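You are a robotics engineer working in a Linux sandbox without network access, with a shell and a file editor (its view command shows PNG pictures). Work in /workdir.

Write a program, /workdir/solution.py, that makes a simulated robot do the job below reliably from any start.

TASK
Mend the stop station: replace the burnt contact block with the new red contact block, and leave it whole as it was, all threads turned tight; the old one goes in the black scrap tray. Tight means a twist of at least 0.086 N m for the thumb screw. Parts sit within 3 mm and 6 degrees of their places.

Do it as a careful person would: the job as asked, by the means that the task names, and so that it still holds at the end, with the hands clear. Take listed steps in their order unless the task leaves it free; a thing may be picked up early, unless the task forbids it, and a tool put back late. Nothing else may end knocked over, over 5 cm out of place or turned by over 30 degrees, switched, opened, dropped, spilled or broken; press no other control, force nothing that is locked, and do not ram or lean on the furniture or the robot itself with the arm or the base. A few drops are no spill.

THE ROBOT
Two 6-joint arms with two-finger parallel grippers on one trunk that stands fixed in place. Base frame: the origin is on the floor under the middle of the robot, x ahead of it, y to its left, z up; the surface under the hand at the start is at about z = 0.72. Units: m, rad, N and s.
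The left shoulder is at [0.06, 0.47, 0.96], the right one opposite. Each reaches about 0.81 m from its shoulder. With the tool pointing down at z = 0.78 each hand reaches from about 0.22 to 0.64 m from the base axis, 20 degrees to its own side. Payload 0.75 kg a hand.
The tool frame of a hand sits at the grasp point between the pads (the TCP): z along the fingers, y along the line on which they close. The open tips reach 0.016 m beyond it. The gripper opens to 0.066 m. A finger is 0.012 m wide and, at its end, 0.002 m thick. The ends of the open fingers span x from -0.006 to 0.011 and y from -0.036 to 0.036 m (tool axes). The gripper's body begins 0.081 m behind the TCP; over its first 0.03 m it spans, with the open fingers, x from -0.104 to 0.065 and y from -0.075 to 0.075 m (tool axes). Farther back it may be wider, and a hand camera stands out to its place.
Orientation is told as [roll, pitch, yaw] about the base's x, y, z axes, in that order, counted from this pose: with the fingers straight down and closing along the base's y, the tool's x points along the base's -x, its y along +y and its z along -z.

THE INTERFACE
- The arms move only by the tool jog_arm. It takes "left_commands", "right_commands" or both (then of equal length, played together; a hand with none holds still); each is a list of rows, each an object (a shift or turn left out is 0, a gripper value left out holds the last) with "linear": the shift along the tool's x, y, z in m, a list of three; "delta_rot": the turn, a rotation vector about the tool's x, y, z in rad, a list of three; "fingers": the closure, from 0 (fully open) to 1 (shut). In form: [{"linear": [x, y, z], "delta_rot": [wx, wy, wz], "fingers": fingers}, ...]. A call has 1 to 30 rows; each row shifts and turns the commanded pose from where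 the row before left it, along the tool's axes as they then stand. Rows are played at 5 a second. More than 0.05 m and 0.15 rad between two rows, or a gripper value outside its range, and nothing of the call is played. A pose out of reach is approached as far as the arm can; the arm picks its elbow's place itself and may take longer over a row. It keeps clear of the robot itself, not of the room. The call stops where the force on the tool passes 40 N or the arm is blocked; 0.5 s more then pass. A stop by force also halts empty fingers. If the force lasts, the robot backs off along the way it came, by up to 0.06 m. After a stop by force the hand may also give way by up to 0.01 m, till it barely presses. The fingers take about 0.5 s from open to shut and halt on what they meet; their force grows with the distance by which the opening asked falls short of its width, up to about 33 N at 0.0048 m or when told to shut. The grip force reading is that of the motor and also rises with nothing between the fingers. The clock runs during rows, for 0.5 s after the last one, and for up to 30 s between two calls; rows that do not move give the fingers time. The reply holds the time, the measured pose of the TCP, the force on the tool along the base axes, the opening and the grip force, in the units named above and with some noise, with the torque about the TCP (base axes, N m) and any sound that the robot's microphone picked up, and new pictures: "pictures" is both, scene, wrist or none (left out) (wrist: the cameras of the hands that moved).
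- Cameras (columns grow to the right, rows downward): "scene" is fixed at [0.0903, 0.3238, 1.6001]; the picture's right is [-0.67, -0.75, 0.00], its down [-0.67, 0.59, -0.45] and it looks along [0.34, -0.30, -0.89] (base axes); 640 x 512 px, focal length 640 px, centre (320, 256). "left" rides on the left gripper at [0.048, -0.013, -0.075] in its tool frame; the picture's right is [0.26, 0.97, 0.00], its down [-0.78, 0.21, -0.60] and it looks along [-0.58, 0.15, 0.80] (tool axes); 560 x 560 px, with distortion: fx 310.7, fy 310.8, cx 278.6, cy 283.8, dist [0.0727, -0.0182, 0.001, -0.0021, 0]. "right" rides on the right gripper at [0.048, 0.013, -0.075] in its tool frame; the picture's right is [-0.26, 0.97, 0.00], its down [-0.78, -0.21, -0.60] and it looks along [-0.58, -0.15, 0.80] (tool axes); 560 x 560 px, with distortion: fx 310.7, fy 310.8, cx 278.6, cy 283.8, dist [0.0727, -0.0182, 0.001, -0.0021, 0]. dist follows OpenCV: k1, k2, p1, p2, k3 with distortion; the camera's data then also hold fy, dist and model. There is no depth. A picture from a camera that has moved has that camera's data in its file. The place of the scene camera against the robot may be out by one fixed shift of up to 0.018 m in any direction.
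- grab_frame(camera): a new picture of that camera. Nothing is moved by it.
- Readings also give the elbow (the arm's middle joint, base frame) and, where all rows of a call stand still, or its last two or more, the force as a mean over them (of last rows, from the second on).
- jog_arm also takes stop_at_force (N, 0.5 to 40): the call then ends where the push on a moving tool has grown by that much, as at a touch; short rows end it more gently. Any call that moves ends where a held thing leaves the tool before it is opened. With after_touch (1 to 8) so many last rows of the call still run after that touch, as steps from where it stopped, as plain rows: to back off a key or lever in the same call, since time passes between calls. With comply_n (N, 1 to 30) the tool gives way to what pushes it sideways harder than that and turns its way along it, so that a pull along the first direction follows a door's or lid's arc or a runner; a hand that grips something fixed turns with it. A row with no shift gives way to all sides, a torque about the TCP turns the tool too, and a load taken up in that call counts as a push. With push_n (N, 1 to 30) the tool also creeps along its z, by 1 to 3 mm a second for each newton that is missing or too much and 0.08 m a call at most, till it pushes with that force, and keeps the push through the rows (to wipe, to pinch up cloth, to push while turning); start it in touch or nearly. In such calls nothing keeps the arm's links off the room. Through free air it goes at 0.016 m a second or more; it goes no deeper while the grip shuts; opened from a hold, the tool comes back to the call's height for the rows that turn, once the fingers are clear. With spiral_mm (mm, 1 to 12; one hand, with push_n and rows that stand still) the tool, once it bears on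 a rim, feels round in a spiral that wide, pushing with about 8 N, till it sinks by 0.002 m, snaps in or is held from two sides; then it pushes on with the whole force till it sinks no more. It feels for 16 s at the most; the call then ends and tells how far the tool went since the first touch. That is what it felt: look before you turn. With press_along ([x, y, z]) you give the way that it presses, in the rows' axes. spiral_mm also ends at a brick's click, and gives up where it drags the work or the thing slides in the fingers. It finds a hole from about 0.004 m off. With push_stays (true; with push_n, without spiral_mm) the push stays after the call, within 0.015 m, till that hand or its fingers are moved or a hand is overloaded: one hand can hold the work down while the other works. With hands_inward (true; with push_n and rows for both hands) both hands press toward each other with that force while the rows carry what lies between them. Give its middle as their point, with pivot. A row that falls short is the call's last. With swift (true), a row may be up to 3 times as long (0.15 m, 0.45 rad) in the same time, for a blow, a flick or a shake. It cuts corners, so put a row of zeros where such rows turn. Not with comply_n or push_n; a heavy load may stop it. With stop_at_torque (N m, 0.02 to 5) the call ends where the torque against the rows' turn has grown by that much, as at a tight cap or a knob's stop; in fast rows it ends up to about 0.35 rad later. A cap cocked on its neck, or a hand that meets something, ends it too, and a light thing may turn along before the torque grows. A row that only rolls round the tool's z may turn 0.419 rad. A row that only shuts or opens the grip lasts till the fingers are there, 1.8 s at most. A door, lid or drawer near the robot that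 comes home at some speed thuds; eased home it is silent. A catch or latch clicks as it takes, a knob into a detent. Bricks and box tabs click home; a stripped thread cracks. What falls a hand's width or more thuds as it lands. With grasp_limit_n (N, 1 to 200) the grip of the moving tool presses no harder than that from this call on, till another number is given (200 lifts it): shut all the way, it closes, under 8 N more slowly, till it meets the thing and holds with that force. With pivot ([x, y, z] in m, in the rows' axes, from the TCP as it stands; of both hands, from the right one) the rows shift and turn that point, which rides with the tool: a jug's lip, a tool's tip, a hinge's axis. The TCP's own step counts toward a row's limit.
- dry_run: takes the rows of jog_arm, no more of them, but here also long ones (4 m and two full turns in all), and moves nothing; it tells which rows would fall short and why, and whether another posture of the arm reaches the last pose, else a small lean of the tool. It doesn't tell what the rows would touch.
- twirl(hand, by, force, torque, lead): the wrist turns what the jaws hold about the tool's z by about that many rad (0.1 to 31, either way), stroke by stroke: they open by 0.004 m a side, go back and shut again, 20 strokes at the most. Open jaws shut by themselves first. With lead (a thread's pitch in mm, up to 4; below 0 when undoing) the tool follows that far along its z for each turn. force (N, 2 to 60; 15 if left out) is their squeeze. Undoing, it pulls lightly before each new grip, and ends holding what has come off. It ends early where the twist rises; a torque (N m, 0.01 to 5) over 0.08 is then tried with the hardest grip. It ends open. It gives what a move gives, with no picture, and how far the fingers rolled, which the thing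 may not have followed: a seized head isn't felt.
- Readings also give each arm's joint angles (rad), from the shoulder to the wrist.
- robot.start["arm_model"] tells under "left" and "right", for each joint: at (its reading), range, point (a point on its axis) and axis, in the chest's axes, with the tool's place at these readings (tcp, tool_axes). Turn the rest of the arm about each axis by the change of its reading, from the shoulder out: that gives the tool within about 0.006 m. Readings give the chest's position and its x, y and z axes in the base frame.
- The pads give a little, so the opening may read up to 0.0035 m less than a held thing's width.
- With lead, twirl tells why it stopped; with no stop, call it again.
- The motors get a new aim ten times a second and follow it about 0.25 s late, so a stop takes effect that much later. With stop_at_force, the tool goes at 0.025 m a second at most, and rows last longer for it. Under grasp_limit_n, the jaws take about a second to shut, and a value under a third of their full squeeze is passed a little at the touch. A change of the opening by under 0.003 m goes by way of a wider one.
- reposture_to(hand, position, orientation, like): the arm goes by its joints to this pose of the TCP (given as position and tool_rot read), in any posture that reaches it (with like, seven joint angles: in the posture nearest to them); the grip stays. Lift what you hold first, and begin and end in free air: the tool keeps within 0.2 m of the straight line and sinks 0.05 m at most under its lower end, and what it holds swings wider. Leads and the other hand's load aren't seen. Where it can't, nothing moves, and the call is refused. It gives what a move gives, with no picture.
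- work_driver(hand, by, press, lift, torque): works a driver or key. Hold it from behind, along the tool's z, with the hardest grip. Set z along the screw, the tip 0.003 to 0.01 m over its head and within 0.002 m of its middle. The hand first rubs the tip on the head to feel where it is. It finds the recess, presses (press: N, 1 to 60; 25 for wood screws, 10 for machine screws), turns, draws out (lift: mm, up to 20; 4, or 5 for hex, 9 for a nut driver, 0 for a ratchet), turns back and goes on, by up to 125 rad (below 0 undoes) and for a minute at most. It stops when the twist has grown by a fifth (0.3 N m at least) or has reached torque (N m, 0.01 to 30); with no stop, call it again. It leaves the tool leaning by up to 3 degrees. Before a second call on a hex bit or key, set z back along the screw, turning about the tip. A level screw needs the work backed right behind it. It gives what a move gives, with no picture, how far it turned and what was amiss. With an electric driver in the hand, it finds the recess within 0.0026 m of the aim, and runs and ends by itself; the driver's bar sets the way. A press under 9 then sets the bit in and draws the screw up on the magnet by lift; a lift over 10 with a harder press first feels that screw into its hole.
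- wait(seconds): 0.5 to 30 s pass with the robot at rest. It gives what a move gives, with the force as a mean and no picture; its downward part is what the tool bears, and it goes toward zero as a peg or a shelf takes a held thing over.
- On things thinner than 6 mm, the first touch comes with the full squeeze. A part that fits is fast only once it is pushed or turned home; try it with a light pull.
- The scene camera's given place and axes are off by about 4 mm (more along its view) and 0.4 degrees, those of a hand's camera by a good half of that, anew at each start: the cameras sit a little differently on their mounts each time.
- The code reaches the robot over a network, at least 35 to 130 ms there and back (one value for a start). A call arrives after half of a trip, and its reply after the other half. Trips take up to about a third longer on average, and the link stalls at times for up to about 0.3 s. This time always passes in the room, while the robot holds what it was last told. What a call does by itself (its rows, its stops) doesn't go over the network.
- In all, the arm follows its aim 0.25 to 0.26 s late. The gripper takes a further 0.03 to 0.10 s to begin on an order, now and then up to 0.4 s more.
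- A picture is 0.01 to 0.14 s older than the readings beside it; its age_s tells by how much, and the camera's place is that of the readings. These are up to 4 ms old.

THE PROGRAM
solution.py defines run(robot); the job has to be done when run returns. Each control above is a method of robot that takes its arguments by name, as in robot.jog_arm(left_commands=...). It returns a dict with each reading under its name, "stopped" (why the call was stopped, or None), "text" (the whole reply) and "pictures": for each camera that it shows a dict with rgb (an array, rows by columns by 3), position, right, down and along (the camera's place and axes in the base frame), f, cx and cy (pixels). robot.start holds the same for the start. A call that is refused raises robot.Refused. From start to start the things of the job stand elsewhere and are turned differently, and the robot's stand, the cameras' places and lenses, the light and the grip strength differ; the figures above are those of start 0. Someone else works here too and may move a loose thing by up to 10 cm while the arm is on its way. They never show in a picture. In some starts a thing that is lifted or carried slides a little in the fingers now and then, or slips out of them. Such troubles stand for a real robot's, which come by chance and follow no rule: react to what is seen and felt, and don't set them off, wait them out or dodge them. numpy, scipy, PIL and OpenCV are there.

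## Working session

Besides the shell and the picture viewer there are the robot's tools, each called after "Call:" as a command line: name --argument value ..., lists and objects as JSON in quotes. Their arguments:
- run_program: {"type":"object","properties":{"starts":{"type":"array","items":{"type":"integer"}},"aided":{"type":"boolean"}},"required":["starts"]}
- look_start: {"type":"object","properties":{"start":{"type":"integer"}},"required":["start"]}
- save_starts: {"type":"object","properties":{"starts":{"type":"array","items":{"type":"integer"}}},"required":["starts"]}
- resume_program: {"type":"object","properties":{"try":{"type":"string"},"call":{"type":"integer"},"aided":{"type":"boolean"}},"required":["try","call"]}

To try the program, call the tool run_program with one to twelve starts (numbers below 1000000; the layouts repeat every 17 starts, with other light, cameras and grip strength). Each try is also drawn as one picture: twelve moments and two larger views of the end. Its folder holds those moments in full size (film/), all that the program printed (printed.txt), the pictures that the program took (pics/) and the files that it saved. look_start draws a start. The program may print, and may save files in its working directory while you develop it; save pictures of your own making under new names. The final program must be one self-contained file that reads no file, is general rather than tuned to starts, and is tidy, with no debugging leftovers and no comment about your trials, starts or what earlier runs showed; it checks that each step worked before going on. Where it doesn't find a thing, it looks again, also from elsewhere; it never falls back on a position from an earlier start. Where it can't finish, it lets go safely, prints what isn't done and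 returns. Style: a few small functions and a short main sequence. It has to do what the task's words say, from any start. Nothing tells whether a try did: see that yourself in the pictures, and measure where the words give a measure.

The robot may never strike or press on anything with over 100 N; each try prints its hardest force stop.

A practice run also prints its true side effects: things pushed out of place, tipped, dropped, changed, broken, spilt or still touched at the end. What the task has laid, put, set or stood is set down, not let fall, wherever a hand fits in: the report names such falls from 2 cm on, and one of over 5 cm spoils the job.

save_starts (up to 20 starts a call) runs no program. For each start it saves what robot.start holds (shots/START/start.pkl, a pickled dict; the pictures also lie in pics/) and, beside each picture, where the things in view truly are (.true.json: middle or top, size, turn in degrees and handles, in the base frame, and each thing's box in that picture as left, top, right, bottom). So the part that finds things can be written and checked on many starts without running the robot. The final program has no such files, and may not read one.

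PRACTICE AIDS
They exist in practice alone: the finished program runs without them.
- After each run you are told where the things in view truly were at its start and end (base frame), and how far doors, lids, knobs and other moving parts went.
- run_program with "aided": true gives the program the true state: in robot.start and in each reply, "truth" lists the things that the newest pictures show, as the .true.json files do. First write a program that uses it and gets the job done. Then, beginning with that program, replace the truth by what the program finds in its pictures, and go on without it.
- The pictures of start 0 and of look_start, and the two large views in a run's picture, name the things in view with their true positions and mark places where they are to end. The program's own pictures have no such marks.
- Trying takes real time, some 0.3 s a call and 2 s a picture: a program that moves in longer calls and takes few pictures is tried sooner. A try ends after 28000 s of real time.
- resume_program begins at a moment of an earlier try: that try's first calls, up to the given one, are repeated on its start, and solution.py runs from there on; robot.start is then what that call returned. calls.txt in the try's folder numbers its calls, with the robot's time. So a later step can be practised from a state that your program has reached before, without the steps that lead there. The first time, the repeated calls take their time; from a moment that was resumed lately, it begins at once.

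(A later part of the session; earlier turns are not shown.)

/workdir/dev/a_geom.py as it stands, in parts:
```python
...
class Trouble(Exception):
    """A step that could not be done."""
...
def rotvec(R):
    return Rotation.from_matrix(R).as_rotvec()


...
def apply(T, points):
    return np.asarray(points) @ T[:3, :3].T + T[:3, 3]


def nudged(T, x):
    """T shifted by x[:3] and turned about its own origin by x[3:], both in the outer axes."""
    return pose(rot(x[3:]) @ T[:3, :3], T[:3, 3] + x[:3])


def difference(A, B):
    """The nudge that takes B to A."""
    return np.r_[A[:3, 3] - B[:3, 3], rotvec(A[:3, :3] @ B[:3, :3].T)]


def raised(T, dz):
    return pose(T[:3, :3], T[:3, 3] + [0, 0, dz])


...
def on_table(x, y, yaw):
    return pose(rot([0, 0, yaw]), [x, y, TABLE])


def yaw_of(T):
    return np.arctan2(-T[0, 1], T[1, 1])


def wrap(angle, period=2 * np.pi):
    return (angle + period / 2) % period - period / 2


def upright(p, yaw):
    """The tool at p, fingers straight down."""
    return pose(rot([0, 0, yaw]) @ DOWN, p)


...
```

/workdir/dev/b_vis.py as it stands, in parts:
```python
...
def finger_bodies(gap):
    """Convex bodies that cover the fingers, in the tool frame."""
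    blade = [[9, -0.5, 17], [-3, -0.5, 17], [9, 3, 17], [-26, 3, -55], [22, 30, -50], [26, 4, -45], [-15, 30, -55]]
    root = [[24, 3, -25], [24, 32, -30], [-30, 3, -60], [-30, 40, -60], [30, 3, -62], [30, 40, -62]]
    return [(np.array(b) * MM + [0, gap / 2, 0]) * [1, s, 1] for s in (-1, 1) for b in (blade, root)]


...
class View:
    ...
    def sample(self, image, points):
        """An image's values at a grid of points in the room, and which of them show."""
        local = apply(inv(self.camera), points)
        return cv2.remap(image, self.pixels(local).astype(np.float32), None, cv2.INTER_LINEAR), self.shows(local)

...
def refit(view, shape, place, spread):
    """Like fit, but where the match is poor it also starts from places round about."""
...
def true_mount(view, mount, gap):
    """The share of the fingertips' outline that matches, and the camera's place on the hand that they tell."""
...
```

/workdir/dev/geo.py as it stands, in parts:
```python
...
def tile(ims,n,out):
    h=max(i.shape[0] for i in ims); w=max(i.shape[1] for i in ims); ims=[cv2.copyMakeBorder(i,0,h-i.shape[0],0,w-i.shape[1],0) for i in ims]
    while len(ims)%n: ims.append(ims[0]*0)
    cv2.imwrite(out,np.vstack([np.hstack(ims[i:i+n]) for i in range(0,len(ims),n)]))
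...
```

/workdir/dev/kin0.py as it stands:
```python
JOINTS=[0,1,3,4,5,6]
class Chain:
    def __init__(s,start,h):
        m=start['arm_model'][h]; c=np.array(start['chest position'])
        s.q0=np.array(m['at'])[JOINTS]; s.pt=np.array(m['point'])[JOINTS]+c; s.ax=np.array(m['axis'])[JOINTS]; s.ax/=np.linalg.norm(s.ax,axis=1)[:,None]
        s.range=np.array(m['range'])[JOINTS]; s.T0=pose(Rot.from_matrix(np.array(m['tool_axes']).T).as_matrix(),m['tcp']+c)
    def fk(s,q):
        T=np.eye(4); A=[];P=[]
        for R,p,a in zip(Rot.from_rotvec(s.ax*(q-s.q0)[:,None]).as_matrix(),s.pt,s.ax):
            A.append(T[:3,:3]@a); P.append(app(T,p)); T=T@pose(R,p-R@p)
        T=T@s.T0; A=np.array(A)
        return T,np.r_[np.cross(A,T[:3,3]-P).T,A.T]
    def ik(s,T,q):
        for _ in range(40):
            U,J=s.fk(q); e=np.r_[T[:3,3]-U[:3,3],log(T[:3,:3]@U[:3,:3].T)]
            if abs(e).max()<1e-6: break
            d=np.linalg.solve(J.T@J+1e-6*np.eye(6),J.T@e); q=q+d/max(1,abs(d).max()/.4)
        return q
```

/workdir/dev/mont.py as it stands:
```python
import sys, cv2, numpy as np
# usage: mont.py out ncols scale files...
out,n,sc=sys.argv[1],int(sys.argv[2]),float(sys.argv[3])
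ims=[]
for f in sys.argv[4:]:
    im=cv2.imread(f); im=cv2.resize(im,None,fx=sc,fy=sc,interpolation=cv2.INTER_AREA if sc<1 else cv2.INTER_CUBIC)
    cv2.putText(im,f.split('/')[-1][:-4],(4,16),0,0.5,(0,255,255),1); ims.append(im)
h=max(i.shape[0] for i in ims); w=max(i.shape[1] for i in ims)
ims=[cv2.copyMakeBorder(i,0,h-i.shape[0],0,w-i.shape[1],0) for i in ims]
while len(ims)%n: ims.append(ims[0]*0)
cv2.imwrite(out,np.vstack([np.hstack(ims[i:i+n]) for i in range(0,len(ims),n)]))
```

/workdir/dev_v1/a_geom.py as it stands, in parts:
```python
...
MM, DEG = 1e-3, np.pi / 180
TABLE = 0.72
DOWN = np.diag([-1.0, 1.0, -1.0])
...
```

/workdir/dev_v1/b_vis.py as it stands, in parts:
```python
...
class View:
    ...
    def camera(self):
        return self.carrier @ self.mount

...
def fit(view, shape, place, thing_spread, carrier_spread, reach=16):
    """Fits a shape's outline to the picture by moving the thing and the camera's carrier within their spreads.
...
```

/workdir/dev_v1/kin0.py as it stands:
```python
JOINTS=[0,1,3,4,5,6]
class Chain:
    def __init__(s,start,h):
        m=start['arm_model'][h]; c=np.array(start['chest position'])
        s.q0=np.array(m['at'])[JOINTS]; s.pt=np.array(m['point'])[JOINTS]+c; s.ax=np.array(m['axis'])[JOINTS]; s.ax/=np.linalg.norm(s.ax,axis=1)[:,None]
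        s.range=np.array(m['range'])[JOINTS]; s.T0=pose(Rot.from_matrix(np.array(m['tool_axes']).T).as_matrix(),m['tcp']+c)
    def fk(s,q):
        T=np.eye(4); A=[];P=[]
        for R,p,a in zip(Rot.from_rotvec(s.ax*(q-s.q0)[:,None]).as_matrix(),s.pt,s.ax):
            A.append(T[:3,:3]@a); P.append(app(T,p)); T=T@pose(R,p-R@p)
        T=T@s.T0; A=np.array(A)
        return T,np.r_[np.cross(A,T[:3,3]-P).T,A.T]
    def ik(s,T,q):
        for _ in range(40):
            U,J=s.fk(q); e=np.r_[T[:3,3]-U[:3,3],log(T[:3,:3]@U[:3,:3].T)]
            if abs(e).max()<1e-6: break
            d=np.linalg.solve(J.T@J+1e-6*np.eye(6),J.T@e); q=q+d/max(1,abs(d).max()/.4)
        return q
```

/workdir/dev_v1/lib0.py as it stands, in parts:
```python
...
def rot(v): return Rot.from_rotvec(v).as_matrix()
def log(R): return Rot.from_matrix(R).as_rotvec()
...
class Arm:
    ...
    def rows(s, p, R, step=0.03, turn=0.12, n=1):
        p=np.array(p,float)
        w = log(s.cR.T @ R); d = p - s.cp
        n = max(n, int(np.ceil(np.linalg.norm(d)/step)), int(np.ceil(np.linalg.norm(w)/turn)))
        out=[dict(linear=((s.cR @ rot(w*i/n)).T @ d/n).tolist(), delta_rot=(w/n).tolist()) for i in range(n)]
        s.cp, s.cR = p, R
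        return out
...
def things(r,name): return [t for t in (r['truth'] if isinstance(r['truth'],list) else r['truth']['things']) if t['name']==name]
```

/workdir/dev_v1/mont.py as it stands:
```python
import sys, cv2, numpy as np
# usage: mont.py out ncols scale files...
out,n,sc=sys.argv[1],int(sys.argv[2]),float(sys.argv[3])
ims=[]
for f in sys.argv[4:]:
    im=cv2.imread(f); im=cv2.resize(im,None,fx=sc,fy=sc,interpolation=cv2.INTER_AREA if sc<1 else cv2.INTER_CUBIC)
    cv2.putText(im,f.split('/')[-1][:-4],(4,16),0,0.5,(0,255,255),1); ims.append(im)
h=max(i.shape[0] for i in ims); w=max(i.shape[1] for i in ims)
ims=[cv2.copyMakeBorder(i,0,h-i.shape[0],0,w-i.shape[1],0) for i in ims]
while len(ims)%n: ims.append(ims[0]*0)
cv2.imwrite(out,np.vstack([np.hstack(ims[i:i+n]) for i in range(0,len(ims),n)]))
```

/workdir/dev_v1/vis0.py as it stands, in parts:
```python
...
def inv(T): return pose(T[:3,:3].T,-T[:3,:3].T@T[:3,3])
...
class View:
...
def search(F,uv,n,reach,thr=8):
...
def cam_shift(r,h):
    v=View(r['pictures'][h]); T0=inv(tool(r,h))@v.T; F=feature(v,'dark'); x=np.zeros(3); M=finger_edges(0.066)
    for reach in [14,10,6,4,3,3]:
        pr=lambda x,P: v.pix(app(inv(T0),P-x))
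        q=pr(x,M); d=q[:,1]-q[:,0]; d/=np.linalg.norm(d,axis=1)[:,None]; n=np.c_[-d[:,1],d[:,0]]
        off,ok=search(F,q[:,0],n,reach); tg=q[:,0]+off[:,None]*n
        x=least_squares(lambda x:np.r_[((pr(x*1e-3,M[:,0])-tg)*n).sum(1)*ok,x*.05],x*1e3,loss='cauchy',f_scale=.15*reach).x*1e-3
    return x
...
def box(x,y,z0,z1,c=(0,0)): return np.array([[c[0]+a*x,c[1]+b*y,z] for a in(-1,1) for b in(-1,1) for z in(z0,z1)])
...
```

View /workdir/tmp/m.png

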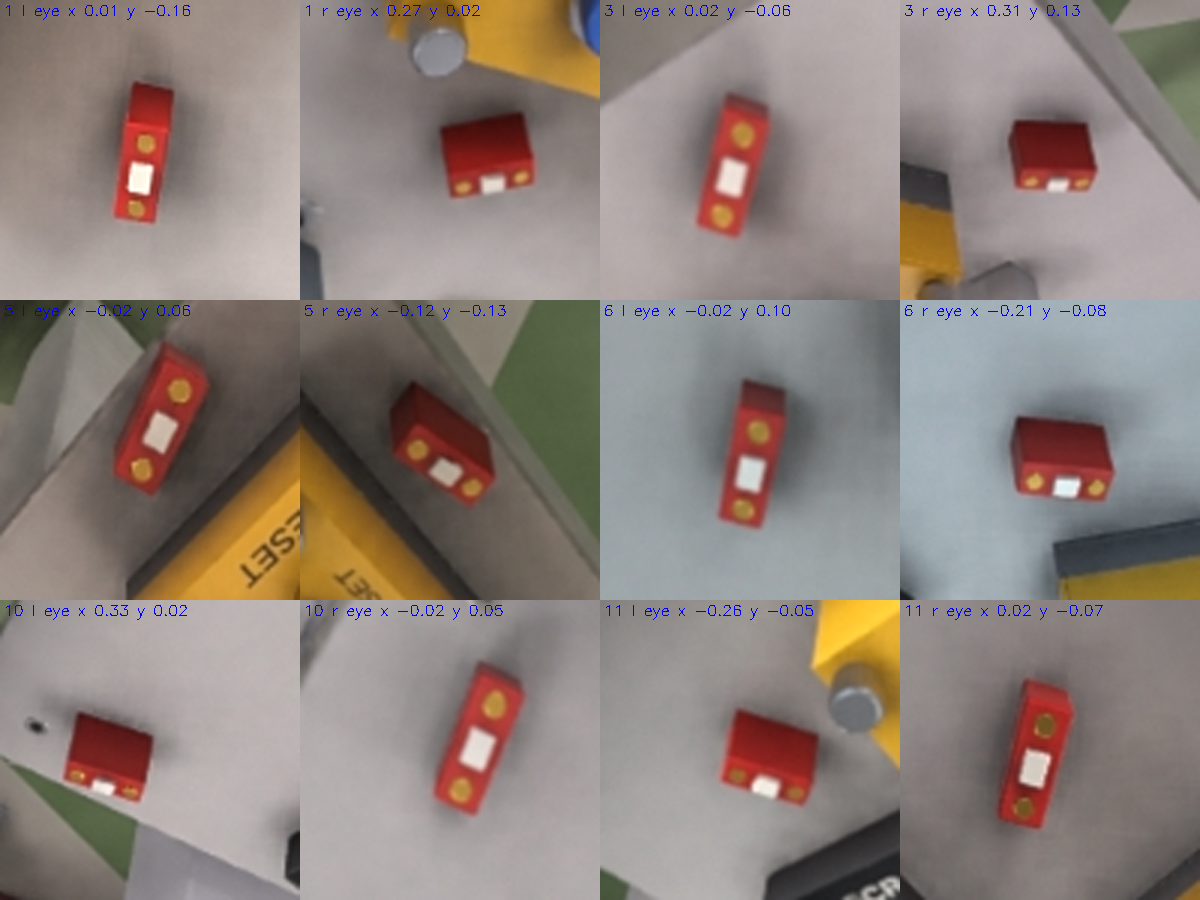

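View /workdir/tmp/m2.png

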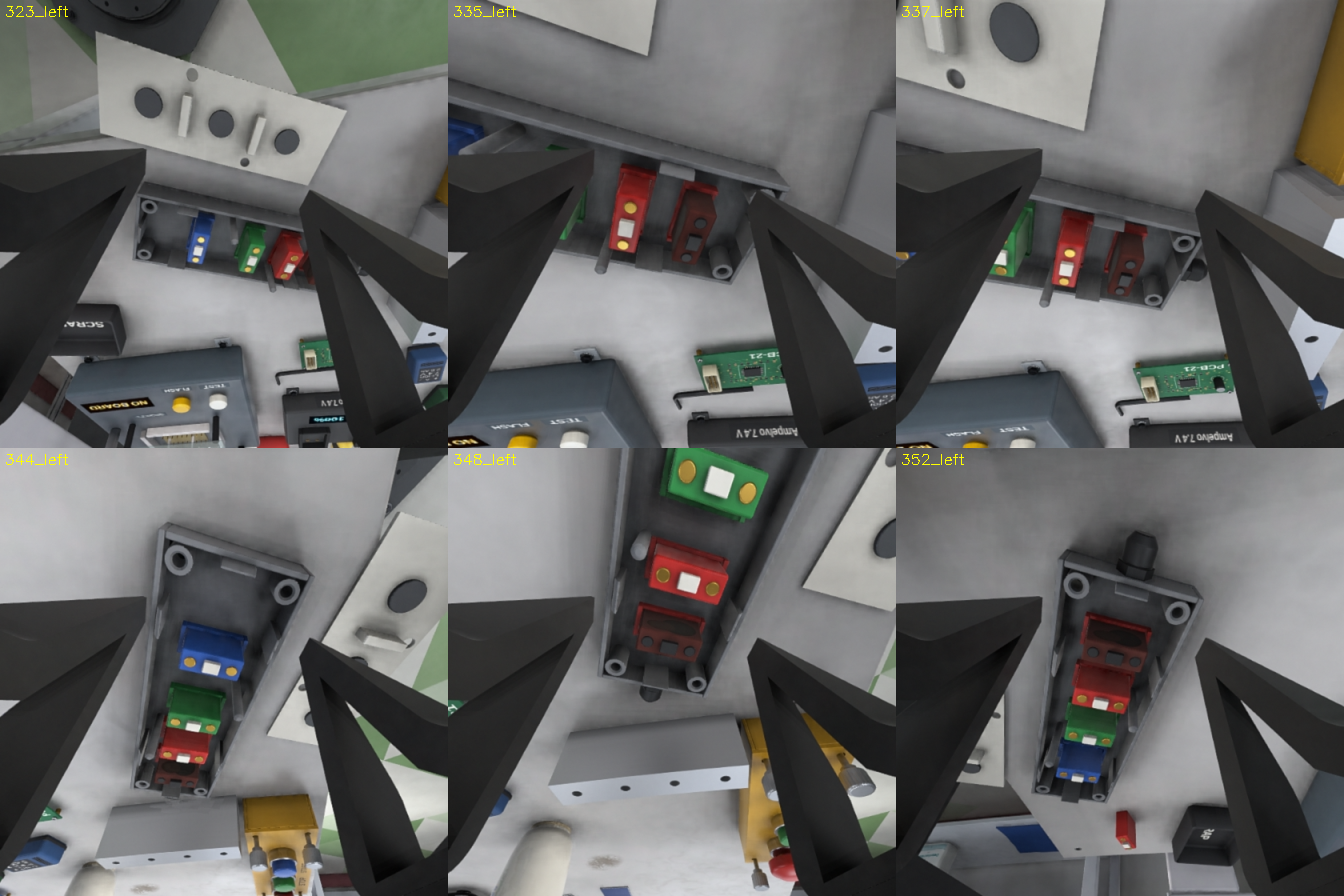

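```bash
cd /workdir; mkdir -p dev/old; mv dev/e*.py dev/kin0.py dev/lib0.py dev/vis0.py dev/old/; cat > dev/c_arm.py <<'E'


# ---------------------------------------------------------------- moving

JOINTS = [0, 1, 3, 4, 5, 6]
STICK = np.array([2.5, 10, 6, 3, 3.5, 3]) * 1e-3            # by how much a joint's aim must lead before it moves
MISREAD = np.array([1.2, 0.5, 0.7, 3, 1.7, 2]) * DEG        # by how much a joint's reading is usually off
OPEN, FULL = 0.066, 200
STILL = {'linear': [0, 0, 0]}
CLEAR, HIGH = TABLE + 0.125, TABLE + 0.25                   # heights over the things at hand, and over the furniture
EYES = [(0.08, 0, 0.33), (0.22, 0.08, 0.36), (0, -0.08, 0.33), (0.14, -0.03, 0.24), (0.03, 0.03, 0.23)]


def grip_row(gap):
    return {'fingers': float(np.clip(1 - gap / OPEN, 0, 1))}


def roll_rows(angle):
    n = int(abs(angle) / 0.41) + 1
    return [{'delta_rot': [0, 0, angle / n]}] * n


class Hand:
    """One arm. Its poses are true ones: its joints' readings are corrected by what its camera has shown."""

    def __init__(self, robot, side):
        self.robot, self.side, self.other = robot, side, None
        model, chest = robot.start['arm_model'][side], np.array(robot.start['chest position'])
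        self.zero, self.limits = np.array(model['at'])[JOINTS], np.array(model['range'])[JOINTS]
        self.points, self.axes = np.array(model['point'])[JOINTS] + chest, np.array(model['axis'])[JOINTS]
        self.axes /= np.linalg.norm(self.axes, axis=1)[:, None]
        self.home = pose(Rotation.from_matrix(np.array(model['tool_axes']).T).as_matrix(), model['tcp'] + chest)
        self.shoulder, self.offsets, self.lead = self.points[1], np.zeros(6), np.zeros(6)
        self.load, self.hold, self.parked, self.heard = None, np.eye(4), False, ''
        self.note(robot.start)
        self.mount = inv(self.pose) @ View(robot.start['pictures'][side]).camera

    def note(self, reply):
        """Takes in the readings of a reply."""
        turn = Rotation.from_euler('xyz', reply[self.side + '_tool_rot']).as_matrix()
        read = pose(turn @ DOWN, reply[self.side + '_position'])
        self.joints = self.solve(read, np.array(reply[self.side + '_joint angles'])[JOINTS])
        self.gap = reply[self.side + '_finger_gap']
        self.heard += str(reply.get('heard') or '')
        return reply

    @property
    def pose(self):
        return self.forward(self.joints + self.offsets)[0]

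    def bearing(self, point):
        return np.arctan2(point[1] - self.shoulder[1], point[0] - self.shoulder[0])

    def distance(self, points):
        return np.linalg.norm(np.asarray(points)[..., :2] - self.shoulder[:2], axis=-1)

    def forward(self, joints):
        """The tool's pose at these joint angles, and its Jacobian."""
        T, axes, points = np.eye(4), [], []
        for R, axis, point in zip(rot(self.axes * (joints - self.zero)[:, None]), self.axes, self.points):
            axes.append(T[:3, :3] @ axis)
            points.append(apply(T, point))
            T = T @ pose(R, point - R @ point)
        T = T @ self.home
        return T, np.vstack([np.cross(axes, T[:3, 3] - points).T, np.transpose(axes)])

    def solve(self, target, joints):
        for _ in range(25):
            T, J = self.forward(joints)
            miss = difference(target, T)
            if abs(miss).max() < 1e-6:
                break
            step = np.linalg.solve(J.T @ J + 1e-5 * np.eye(6), J.T @ miss)
            joints = joints + step / max(1, abs(step).max() / 0.4)
        return joints

    def joints_for(self, target):
        """The joint readings for a pose; None where it is out of reach."""
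        bearing = self.bearing(target[:3, 3])
        swing, roll = bearing * self.axes[0, 2], wrap(yaw_of(target) - bearing) * np.sign(self.axes[5, 2])
        true = self.solve(target, np.array([swing, 0.5, 1.4, 0, 1.2, roll]))
        joints, margin = true - self.offsets, np.array([0.05, 0.025, 0.25, 0.05, 0.05, 0.05])
        fits = (joints > self.limits[:, 0] + margin).all() and (joints < self.limits[:, 1] - margin).all()
        return joints if fits and abs(difference(target, self.forward(true)[0])).max() < 1e-4 else None

    def reaches(self, target):
        return self.joints_for(target) is not None

    def jog(self, rows, **options):
        self.parked = False
        return self.note(self.robot.jog_arm(**{self.side + '_commands': rows}, **options))

    def play(self, rows, **options):
        """Plays rows that must not be cut short."""
        for i in range(0, len(rows), 30):
            stopped = self.jog(rows[i:i + 30], **options)['stopped']
            if stopped:
                self.lead = np.zeros(6)
                raise Trouble(f'the {self.side} hand was {stopped}')

    def follow(self, path):
        """Plays a list of aims, the first of which is the present one."""
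        steps = [inv(a) @ b for a, b in zip(path, path[1:])]
        self.play([{'linear': T[:3, 3].tolist(), 'delta_rot': rotvec(T[:3, :3]).tolist()} for T in steps])

    def move(self, target, step=0.03):
        """Goes straight to a pose, leading each joint by as much as its friction holds it back."""
        goal = self.joints_for(target)
        if goal is None:
            raise Trouble(f'the {self.side} hand cannot reach {target[:3, 3].round(3)}')
        aim = goal + STICK * np.clip((goal - self.joints) / 1.5e-3, -1, 1)
        first, last = self.forward(self.joints + self.lead)[0], self.forward(aim)[0]
        turn = (aim[0] - self.joints[0]) * self.axes[0, 2] + (aim[5] - self.joints[5]) * self.axes[5, 2]
        turn += wrap(yaw_of(last) - yaw_of(first) - turn)
        rest = difference(last, nudged(first, np.r_[0, 0, 0, 0, 0, turn]))
        n = int(max(np.linalg.norm(rest[:3]) / step, (abs(turn) + np.linalg.norm(rest[3:])) / 0.13)) + 1
        self.follow([nudged(nudged(first, np.r_[0, 0, 0, 0, 0, turn * t]), rest * t) for t in np.linspace(0, 1, n + 1)])
        self.lead = np.clip(aim - self.joints, -STICK, STICK)

    def near(self, target, slack):
        miss = difference(target, self.pose)
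        return np.linalg.norm(miss[:3]) < slack and np.linalg.norm(miss[3:]) < slack / 0.07

    def settle(self, target, slack=0.7 * MM, step=0.007):
        """Moves to a pose and corrects until the readings agree with it."""
        for _ in range(6):
            if not self.near(target, slack):
                self.move(target, step)

    def relax(self):
        """Takes the lead off the joints, so that they do not creep on."""
        self.follow([self.forward(self.joints + self.lead)[0], self.forward(self.joints)[0]])
        self.lead = np.zeros(6)

    def press(self, force, **options):
        """Creeps straight down until the tool, or what it holds, presses with this force."""
        self.play([STILL] * 10, push_n=force, press_along=(-self.pose[2, :3]).tolist(), **options)

    def drawn_in(self, target):
        """The pose, drawn toward the shoulder till it is in reach."""
        inward = rot([0, 0, self.bearing(target[:3, 3])]) @ [-5 * MM, 0, 0]
        choices = (pose(target[:3, :3], target[:3, 3] + k * inward) for k in range(60))
        return next(filter(self.reaches, choices), target)

    def rise(self, z, step=0.03):
        if self.pose[2, 3] < z - 5 * MM:
            self.move(self.drawn_in(raised(self.pose, z - self.pose[2, 3])), step)

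    def hover(self, target, z=CLEAR):
        """Goes up to a clear height, and across to over a pose."""
        self.rise(z)
        self.move(self.drawn_in(raised(target, z - target[2, 3])))

    def overlook(self, point, eye=EYES[0]):
        """Goes to where the camera has a point in view; the eye is told as (back, aside, up) from the point."""
        self.other.park()
        back = max(min(eye[0], self.distance(point) - 0.2), 0.03)
        for more in np.arange(0, 0.4, 0.02):
            sight = rot([0, 0, self.bearing(point)]) @ [back + more, -eye[1], -eye[2]]
            lean = np.arctan2(np.hypot(*sight[:2]), eye[2]) - 19 * DEG
            R = rot([0, 0, np.arctan2(sight[1], sight[0])]) @ rot([0, -lean, 0]) @ DOWN
            target = pose(R, np.r_[point[:2], TABLE] - sight - R @ self.mount[:3, 3])
            if self.reaches(target):
                break
        self.rise(CLEAR)
        self.move(target)

    def park(self):
        if not self.parked:
            self.rise(CLEAR)
            self.rise(HIGH)
            self.move(upright([self.shoulder[0] + 0.27, self.shoulder[1], HIGH + 0.07], 0))
            self.parked = True

    def fingers(self, gap, squeeze=FULL):
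        self.play([grip_row(gap)], grasp_limit_n=squeeze)

    def view(self):
        """A new picture from the hand."""
        view = View(self.jog([STILL] * 2, pictures='wrist')['pictures'][self.side])
        view.camera = self.pose @ self.mount
        for hand in (self,) if self.other.parked else (self, self.other):
            view.covers += [apply(inv(view.camera) @ hand.pose, body) for body in finger_bodies(hand.gap)]
        return view
E
cat > dev/d_find.py <<'E'


# ---------------------------------------------------------------- finding things

LARGE = np.r_[5 * MM, 5 * MM, 1.2 * MM, 0.6 * DEG, 0.6 * DEG, 1.5 * DEG]     # how far a thing may be from where
SMALL = np.r_[4 * MM, 4 * MM, 0.8 * MM, 0.1 * DEG, 0.1 * DEG, 3 * DEG]       # it is expected, by its size
CELL = 4 * MM
FIELD = np.dstack(np.meshgrid(np.arange(0.1, 0.7, CELL), np.arange(-0.4, 0.9, CELL), [TABLE]))


class Thing:
    """A shape, where it was last seen, and how it is gripped: at a height (mm), closing along its x or y."""

    def __init__(self, name, shape, spread=LARGE, period=np.pi, height=0, along='x', width=0, opening=OPEN, squeeze=FULL):
        self.name, self.shape, self.spread, self.period = name, shape, spread, period
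        self.height, self.along, self.width, self.opening, self.squeeze = height, along, width, opening, squeeze
        self.place, self.rest = None, 0

    @property
    def points(self):
        return np.vstack([points for _, points in self.shape])

    @property
    def level(self):
        """Its place, laid level on what it rests on."""
        return raised(on_table(*self.place[:2, 3], yaw_of(self.place)), self.rest)

    def at(self, x, y, z):
        return apply(self.place, np.array([x, y, z]) * MM)

    def beside(self, points, margin=5 * MM):
        """Which points lie outside its footprint."""
        return (abs(apply(inv(self.level), points))[..., :2] > abs(self.points[:, :2]).max(0) + margin).any(-1)


def check_load(hand, view):
    """Measures how the hand holds its load, which then counts as covering a part of the view."""
    load = hand.load
    if abs(hand.gap - load.width) > 4 * MM:
        raise Trouble(f'the {load.name} is not in the hand')
    share, place = refit(view, load.shape, hand.pose @ hand.hold, np.repeat([2 * MM, 3 * DEG], 3))
    if share < 0.5:
        raise Trouble(f'the {load.name} does not show in the hand')
    hand.hold = inv(hand.pose) @ place
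    view.covers += [apply(inv(view.camera) @ place, points) for _, points in load.shape]


def picture(hand):
    view = hand.view()
    if hand.load:
        check_load(hand, view)
    return view


def look(hand, thing):
    """Measures a thing's place anew, from where the hand is."""
    view = picture(hand)
    share, place = refit(view, thing.shape, thing.level, thing.spread)
    if share < 0.55:
        raise Trouble(f'the {thing.name} is not where it was')
    thing.place = place
    return view


def spot(view, thing, middle, radius, spread, others=()):
    """Looks for a thing round a point in one view, but not on the other things. True if it is there."""
    if thing.place is not None:
        share, place = fit(view, thing.shape, thing.level, spread)
    if thing.place is None or share < 0.8:
        turns = np.arange(0, thing.period, 15 * DEG) + (0 if thing.place is None else yaw_of(thing.place)) - np.pi / 2
        places = search(view, thing.shape, np.r_[middle[:2], TABLE + thing.rest], radius, turns,
                        lambda grid: np.all([other.beside(grid) for other in others], 0))
        fits = [refit(view, thing.shape, place, spread * [2, 2, 1, 1, 1, 4]) for place in places]
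        share, place = max(fits, key=lambda found: found[0], default=(0, None))
    if share > 0.68:
        thing.place = place
    return share > 0.68


def locate(hands, thing, others):
    """Finds a thing roughly: in the scene camera's picture, or else by going over the table."""
    for hand in hands:
        hand.park()
    rough = np.r_[5 * MM, 5 * MM, 8 * MM, 3 * DEG, 3 * DEG, 3 * DEG]
    view = View(hands[0].robot.grab_frame(camera='scene')['pictures']['scene'])
    if spot(view, thing, [0.4, 0.12], 0.42, rough * [1, 1, 1, 0.2, 0.2, 1], others):
        return
    for point in [(0.32, 0.05), (0.48, 0.1), (0.45, 0.3), (0.3, 0.28), (0.3, 0.5), (0.3, -0.15), (0.48, -0.12)]:
        hand = min(hands, key=lambda hand: hand.distance(point))
        hand.overlook(point)
        if spot(picture(hand), thing, point, 0.16, rough, others):
            return
    raise Trouble(f'the {thing.name} is nowhere to be seen')


def find(hands, thing, others=(), hand=None):
    """Finds a thing with a hand's camera (the nearer one's, if none is named), where it was last seen or elsewhere."""
    for attempt in range(2):
        if thing.place is None or attempt:
            locate(hands, thing, others)
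        middle = thing.place[:3, 3]
        seer = hand or min(hands, key=lambda hand: hand.distance(middle))
        for eye in EYES[:3]:
            seer.overlook(middle, eye)
            if spot(picture(seer), thing, middle, 0.15, thing.spread, others):
                return
    raise Trouble(f'the {thing.name} does not show from near')


def fit_joints(hands, lid, sightings):
    """Sets the joints' offsets and the lid's place so that all sightings agree. Gives what remains, in mm or degrees."""
    def misses(x):
        place, offsets = on_table(*x[12:]), dict(zip(hands, x[:12].reshape(2, 6)))
        return np.concatenate([difference(hand.forward(joints + offsets[hand])[0] @ seen, place)
                               for hand, joints, seen in sightings]) / np.tile(np.repeat([MM, DEG], 3), len(sightings))

    first = np.r_[hands[0].offsets, hands[1].offsets, lid.place[:2, 3], yaw_of(lid.place)]
    x = least_squares(lambda x: np.r_[misses(x), 0.7 * x[:12] / np.tile(MISREAD, 2)], first, x_scale=0.01).x
    (hands[0].offsets, hands[1].offsets), lid.place = x[:12].reshape(2, 6), on_table(*x[12:])
    return abs(misses(x)).max()


def calibrate(hands, lid):
    """Learns where the cameras sit and how far the joints' readings are off, by viewing the lid from all round."""
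    locate(hands, lid, ())
    sightings, rough = [], np.r_[8 * MM, 8 * MM, 10 * MM, 5 * DEG, 5 * DEG, 3 * DEG]
    for hand in hands:
        hand.fingers(OPEN)
        best = 0.5
        for eye in EYES:
            middle = lid.place[:3, 3]
            hand.overlook(middle, eye)
            view, mount = hand.view(), hand.mount
            share, measured = true_mount(view, mount, hand.gap)
            if share > best:
                best, hand.mount = share, measured
            if spot(view, lid, middle, 0.12, rough):
                sightings.append((hand, hand.joints, hand.mount @ inv(view.camera) @ lid.place))
                if fit_joints(hands, lid, sightings) > 5:
                    raise Trouble('the views of the lid do not agree')
        if best == 0.5 or sum(seer is hand for seer, _, _ in sightings) < 3:
            raise Trouble(f'the {hand.side} camera could not be calibrated')


def bare_table(view):
    """Which cells of the table show in a view, and which of them look bare."""
    image = np.log(cv2.GaussianBlur(view.rgb, (0, 0), 1.2) + 10)
    slope = np.hypot(*(cv2.Sobel(image.mean(2), -1, *order) for order in ((1, 0), (0, 1)))) / 8
    (colour, shows), (slope, _) = view.sample(image, FIELD), view.sample(cv2.dilate(slope, np.ones((3, 3))), FIELD)
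    eye, light = view.camera[:3, 3], colour.mean(2)
    shows &= np.linalg.norm(FIELD[..., :2] - eye[:2], axis=2) < 1.3 * (eye[2] - TABLE)
    tint = colour - light[..., None]
    grey = shows & (light > np.log(100)) & (np.linalg.norm(tint, axis=2) < 0.2)
    cast = np.median(tint[grey], 0) if grey.any() else 0
    return shows, (light > np.log(75)) & (np.linalg.norm(tint - cast, axis=2) < 0.07) & (slope < 0.03)


def survey(stands, station):
    """The cells of the table that are free, as seen from some stands (hand, point, eye); the station counts as free."""
    seen, taken = np.zeros((2, *FIELD.shape[:2]), bool)
    for hand, point, eye in stands:
        hand.overlook(point, eye)
        view = picture(hand)
        view.covers.append(apply(inv(view.camera) @ station.level, box(124, 48, 0, 60)))
        view.covers.append(apply(inv(view.camera) @ station.level, box(105, 36, 60, 90)))
        shows, bare = bare_table(view)
        seen, taken = seen | shows, taken | (shows & ~bare)
    free = (seen | ~station.beside(FIELD, 0.03)) & ~taken
    past_edge = (taken.sum(0) > 0.5 * seen.sum(0)) & (FIELD[0, :, 0] < min(station.place[0, 3] - 0.03, 0.33))
    return free & ~np.maximum.accumulate(past_edge[::-1])[::-1]


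def free_places(free, thing, yaws):
    """Places (x, y, yaw) all over the table, and the room that the thing would have round it at each."""
    room = cv2.distanceTransform(np.pad(free, 1).astype(np.uint8), cv2.DIST_L2, 5)[1:-1, 1:-1] * CELL
    half = abs(thing.points[:, :2]).max(0)
    footprint = np.dstack(np.meshgrid(*(np.linspace(-h, h, int(h / 0.012) + 2) for h in half), [0])).reshape(-1, 3)
    middles, places, rooms = FIELD[room > 0][::3], [], []
    for yaw in yaws:
        cells = (middles[:, None] + footprint @ rot([0, 0, yaw]).T - FIELD[0, 0]) / CELL
        rooms.append(map_coordinates(room, [cells[..., 1], cells[..., 0]], order=1).min(1))
        places.append(np.c_[middles[:, :2], np.full(len(middles), yaw)])
    return np.vstack(places), np.concatenate(rooms)
E
```

```text
(no output)
```

```bash
cd /workdir; cut -c1-200 runs/019_start0/printed.txt | grep -v "^     " | head -50; cut -c1-250 runs/021_start0/printed.txt | head -5;  cut -c1-250 runs/023_start0/printed.txt | grep -v look| head -22; ls runs/019_start0/pics | grep png | tr '\n' ' '
```

```text
pressed t 709.5 p [-67.5   4.3  30.1] tilt [ 0.2 -0.4] yaw 89.4 F [-0.9  0.  10.3] Tz -0.07 gap 13.0  ['heard: snap']
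   look share 0.90 moved [-0.6 -0.1] -0.32 err -1.0 [ 1.9  -0.6  -0.13]
   look share 0.97 moved [-0.1  0.1] 0.02 err -1.1 [ 1.31 -1.33 -0.12]
   look share 0.87 moved [ 0.2 -0.2] 0.04 err -1.1 [ 1.15 -1.55 -0.13]
   held share 0.96 [0.19 0.58 4.6 ] [-0.05  0.78 -0.75]
   both 0.98 0.95 [ 0.  -0.4 -0.1]
   both 0.93 1.00 [0.8 0.6 0.1]
   both 1.00 1.00 [ 0.1 -0.1  0.1]
[-0.1 -0.3 12.3 -0.1 -0.1  0. ]
9 [-0.1  3.5 11.8  0.7  0.1 -0.4] [-1.6  1.1  2.7] []
6 [ 0.8  2.   7.9  0.3 -0.2  0. ] [ 0.7 -1.3  4. ] []
3 [ 0.5  1.   6.4  0.2 -0.1  0. ] [-3.3  4.  12.2] []
0 [ 0.1  0.7 -0.1  0.1 -0.   0.3] [ 0.8 -0.1 15.3] []
-1 [ 0.1  0.7 -0.2  0.1 -0.   0.3] [-2.7  2.9 15.6] []
   both 0.00 1.00 [0. 0. 0.]
[-0.1  0.4 -0.  -0.3  0.2  0.3]
   look share 1.00 moved [ 0.3 -0.7] 0.09 err -0.8 [ 1.61 -1.29 -0.17]
   look share 0.94 moved [-0.2  0.8] 0.68 err -0.7 [ 1.88  0.12 -0.37]
   look share 0.94 moved [-0.1  0.7] 0.03 err -0.9 [ 1.6   0.56 -0.38]
   held share 0.94 [-0.53  0.23  0.11] [ 0.11 -0.08 -0.08]
   held share 0.93 [0.01 0.02 0.08] [ 0.    0.03 -0.  ]
   both 0.93 0.92 [-2.9  1.2 -1. ]
   both 0.00 0.94 [0. 0. 0.]
   both 0.00 0.95 [0. 0. 0.]
[ 0.3 -0.2 15.3 -0.  -0.  -0.2]
12 [ 1.   1.4 13.6  0.4 -0.1 -0. ] [ 1.1 -0.2  0.6] []
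9 [ 0.8  0.3  9.   0.1 -0.1  0.1] [ 0.4 -0.7  1.5] []
6 [ 0.8  1.   6.8  0.2 -0.1  0.2] [ 0.6 -0.2  0.7] []
3 [ 0.1  0.9  3.1  0.2 -0.1  0.2] [ 2.3 -2.3  1.9] []
0 [ 0.1  1.4  0.2  0.4 -0.   0.2] [ 2.1 -2.5  2.8] []
-1 [ 0.1  1.  -0.1  0.2 -0.   0.2] [-5.4  6.7  0.7] []
   look share 0.94 moved [ 0.5 -0.3] 0.24 err -0.3 [ 2.37 -0.79 -0.17]
   look share 0.00 moved [0. 0.] 0.00 err 0.3 [ 2.05 -0.53 -0.28]
   look share 0.00 moved [0. 0.] 0.00 err 0.3 [ 2.05 -0.53 -0.28]
([], [([0.457, 0.18, 0.764], -63.0)])
Traceback (most recent call last):
([([0.416, 0.254, 0.762], 125.0, 0)], [([0.355, 0.176, 0.764], -113.0)])
10 8.7 0.03 turned 68 Tz -0.04 None [] ([([0.416, 0.254, 0.762], 58.0, 0)], [([0.355, 0.176, 0.764], -112.0)])
10 8.8 0.03 turned 21 Tz -0.15 stopped in row 8 (left hand): the torque grew by the amount asked; the commanded pose is now the measured one ['stopped in row 8 (left hand): the torque grew by the amount asked; the commanded pose is now the measured o
10 9.2 0.04 turned 68 Tz 0.16 None [] ([([0.415, 0.255, 0.762], 29.0, 0)], [([0.355, 0.176, 0.764], -112.0)])
10 8.7 0.05 turned 11 Tz -0.12 stopped in row 6 (left hand): the torque grew by the amount asked; the commanded pose is now the measured one ['stopped in row 6 (left hand): the torque grew by the amount asked; the commanded pose is now the measured o
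10 9.1 0.07 turned 15 Tz -0.13 stopped in row 6 (left hand): the torque grew by the amount asked; the commanded pose is now the measured one ['stopped in row 6 (left hand): the torque grew by the amount asked; the commanded pose is now the measured o
10 8.7 0.1 turned 68 Tz 0.11 None [] ([([0.415, 0.255, 0.762], 26.0, 0)], [([0.354, 0.177, 0.764], -112.0)])
10 8.3 0.14 turned 68 Tz 0.14 None [] ([([0.414, 0.256, 0.762], 24.0, 0)], [([0.354, 0.177, 0.764], -112.0)])
15 12.6 0.1 turned 68 Tz 0.13 None [] ([([0.414, 0.256, 0.762], 21.0, 0)], [([0.354, 0.177, 0.764], -112.0)])
15 12.8 0.14 turned 68 Tz 0.09 None [] ([([0.413, 0.256, 0.762], 19.0, 0)], [([0.354, 0.178, 0.764], -112.0)])
15 13.1 0.2 turned 68 Tz 0.23 None [] ([([0.413, 0.257, 0.762], 18.0, 0)], [([0.354, 0.178, 0.764], -111.0)])
22 19.4 0.14 turned 68 Tz 0.08 None [] ([([0.413, 0.257, 0.762], 15.0, 0)], [([0.353, 0.178, 0.764], -111.0)])
22 19.7 0.2 turned 68 Tz 0.19 None [] ([([0.413, 0.257, 0.762], 12.0, 0)], [([0.353, 0.178, 0.764], -111.0)])
22 19.3 0.27 turned 68 Tz 0.13 None [] ([([0.412, 0.258, 0.762], 10.0, 0)], [([0.353, 0.179, 0.764], -111.0)])
200 32.7 0.2 turned 67 Tz 0.23 None [] ([([0.413, 0.258, 0.762], 6.0, 0)], [([0.353, 0.178, 0.764], -111.0)])
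200 33.0 0.27 turned 67 Tz 0.18 None [] ([([0.412, 0.258, 0.762], 3.0, 0)], [([0.353, 0.179, 0.764], -111.0)])
200 33.1 0.35 turned 67 Tz 0.2 None [] ([([0.413, 0.258, 0.762], 0.0, 0)], [([0.353, 0.179, 0.764], -111.0)])
200 33.1 0.5 turned 67 Tz 0.3 None [] ([([0.413, 0.258, 0.762], -2.0, 0)], [([0.354, 0.179, 0.764], -111.0)])
([([0.413, 0.258, 0.762], -2.0, 0)], [([0.354, 0.179, 0.764], -111.0)])
496_left.png 497_left.png 504_left.png 508_left.png 515_left.png 521_left.png 526_left.png 533_left.png 540_left.png 546_left.png 552_left.png 558_left.png 565_left.png 570_left.png 572_left.png 579_left.png 585_left.png 589_left.png 602_left.png 606_left.png 
```

```bash
cd /workdir; grep -h "gap" runs/011_start0/printed.txt runs/010_start0/printed.txt | cut -c1-170 | tail -12; P=runs/019_start0/pics; python3 dev/mont.py tmp/m.png 4 0.6 $P/546_left.png $P/552_left.png $P/558_left.png $P/565_left.png $P/570_left.png $P/579_left.png $P/585_left.png $P/606_left.png
```

```text
dict_keys(['stopped', 'text', 't', 'left_position', 'left_tool_rot', 'left_ft_force', 'left_mean force', 'left_wrist_torque', 'left_finger_gap', 'left_gripper_force', 'le
over t 443.3 p [309.5 449.2 794.4] tilt [0.2 0.1] yaw 89.8 F [ 2.1 -0.5  0.1] Tz 0.06 gap 29.7  
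down t 444.3 p [309.3 449.7 784.4] tilt [-0.1  0.2] yaw 89.8 F [-1.1 -0.5  1.7] Tz -0.06 gap 29.7  
down t 446.1 p [309.3 449.7 778.1] tilt [ 0.2 -0.1] yaw 90.1 F [ 3.2 -0.5  2.6] Tz -0.08 gap 29.7  
down t 447.9 p [308.9 449.8 773.5] tilt [-0.  0.] yaw 90.1 F [-5.2  0.9  2.7] Tz 0.03 gap 29.7  
dict_keys(['stopped', 'text', 't', 'left_position', 'left_tool_rot', 'left_ft_force', 'left_mean force', 'left_wrist_torque', 'left_finger_gap', 'left_gripper_force', 'le
over t 442.7 p [309.6 449.8 794.6] tilt [0.2 0.1] yaw 90.1 F [2.7 0.9 0.2] Tz 0.03 gap 29.7  
down t 443.7 p [309.8 450.1 784.8] tilt [0.1 0.2] yaw 90.2 F [ 0.6 -0.1  1. ] Tz -0.03 gap 29.7  
down t 445.4 p [312.1 449.2 780.2] tilt [ 0.7 -0.1] yaw 89.9 F [ 1.2 -1.4  1.8] Tz -0.06 gap 29.7  
down t 447.0 p [311.2 450.4 775.4] tilt [0.3 0.1] yaw 90.0 F [-0.2 -0.5  1.8] Tz 0.04 gap 29.7  
down t 448.8 p [309.8 450.4 771.5] tilt [0.2 0.2] yaw 89.8 F [-0.6  0.7 14.7] Tz -0.04 gap 29.5  
```

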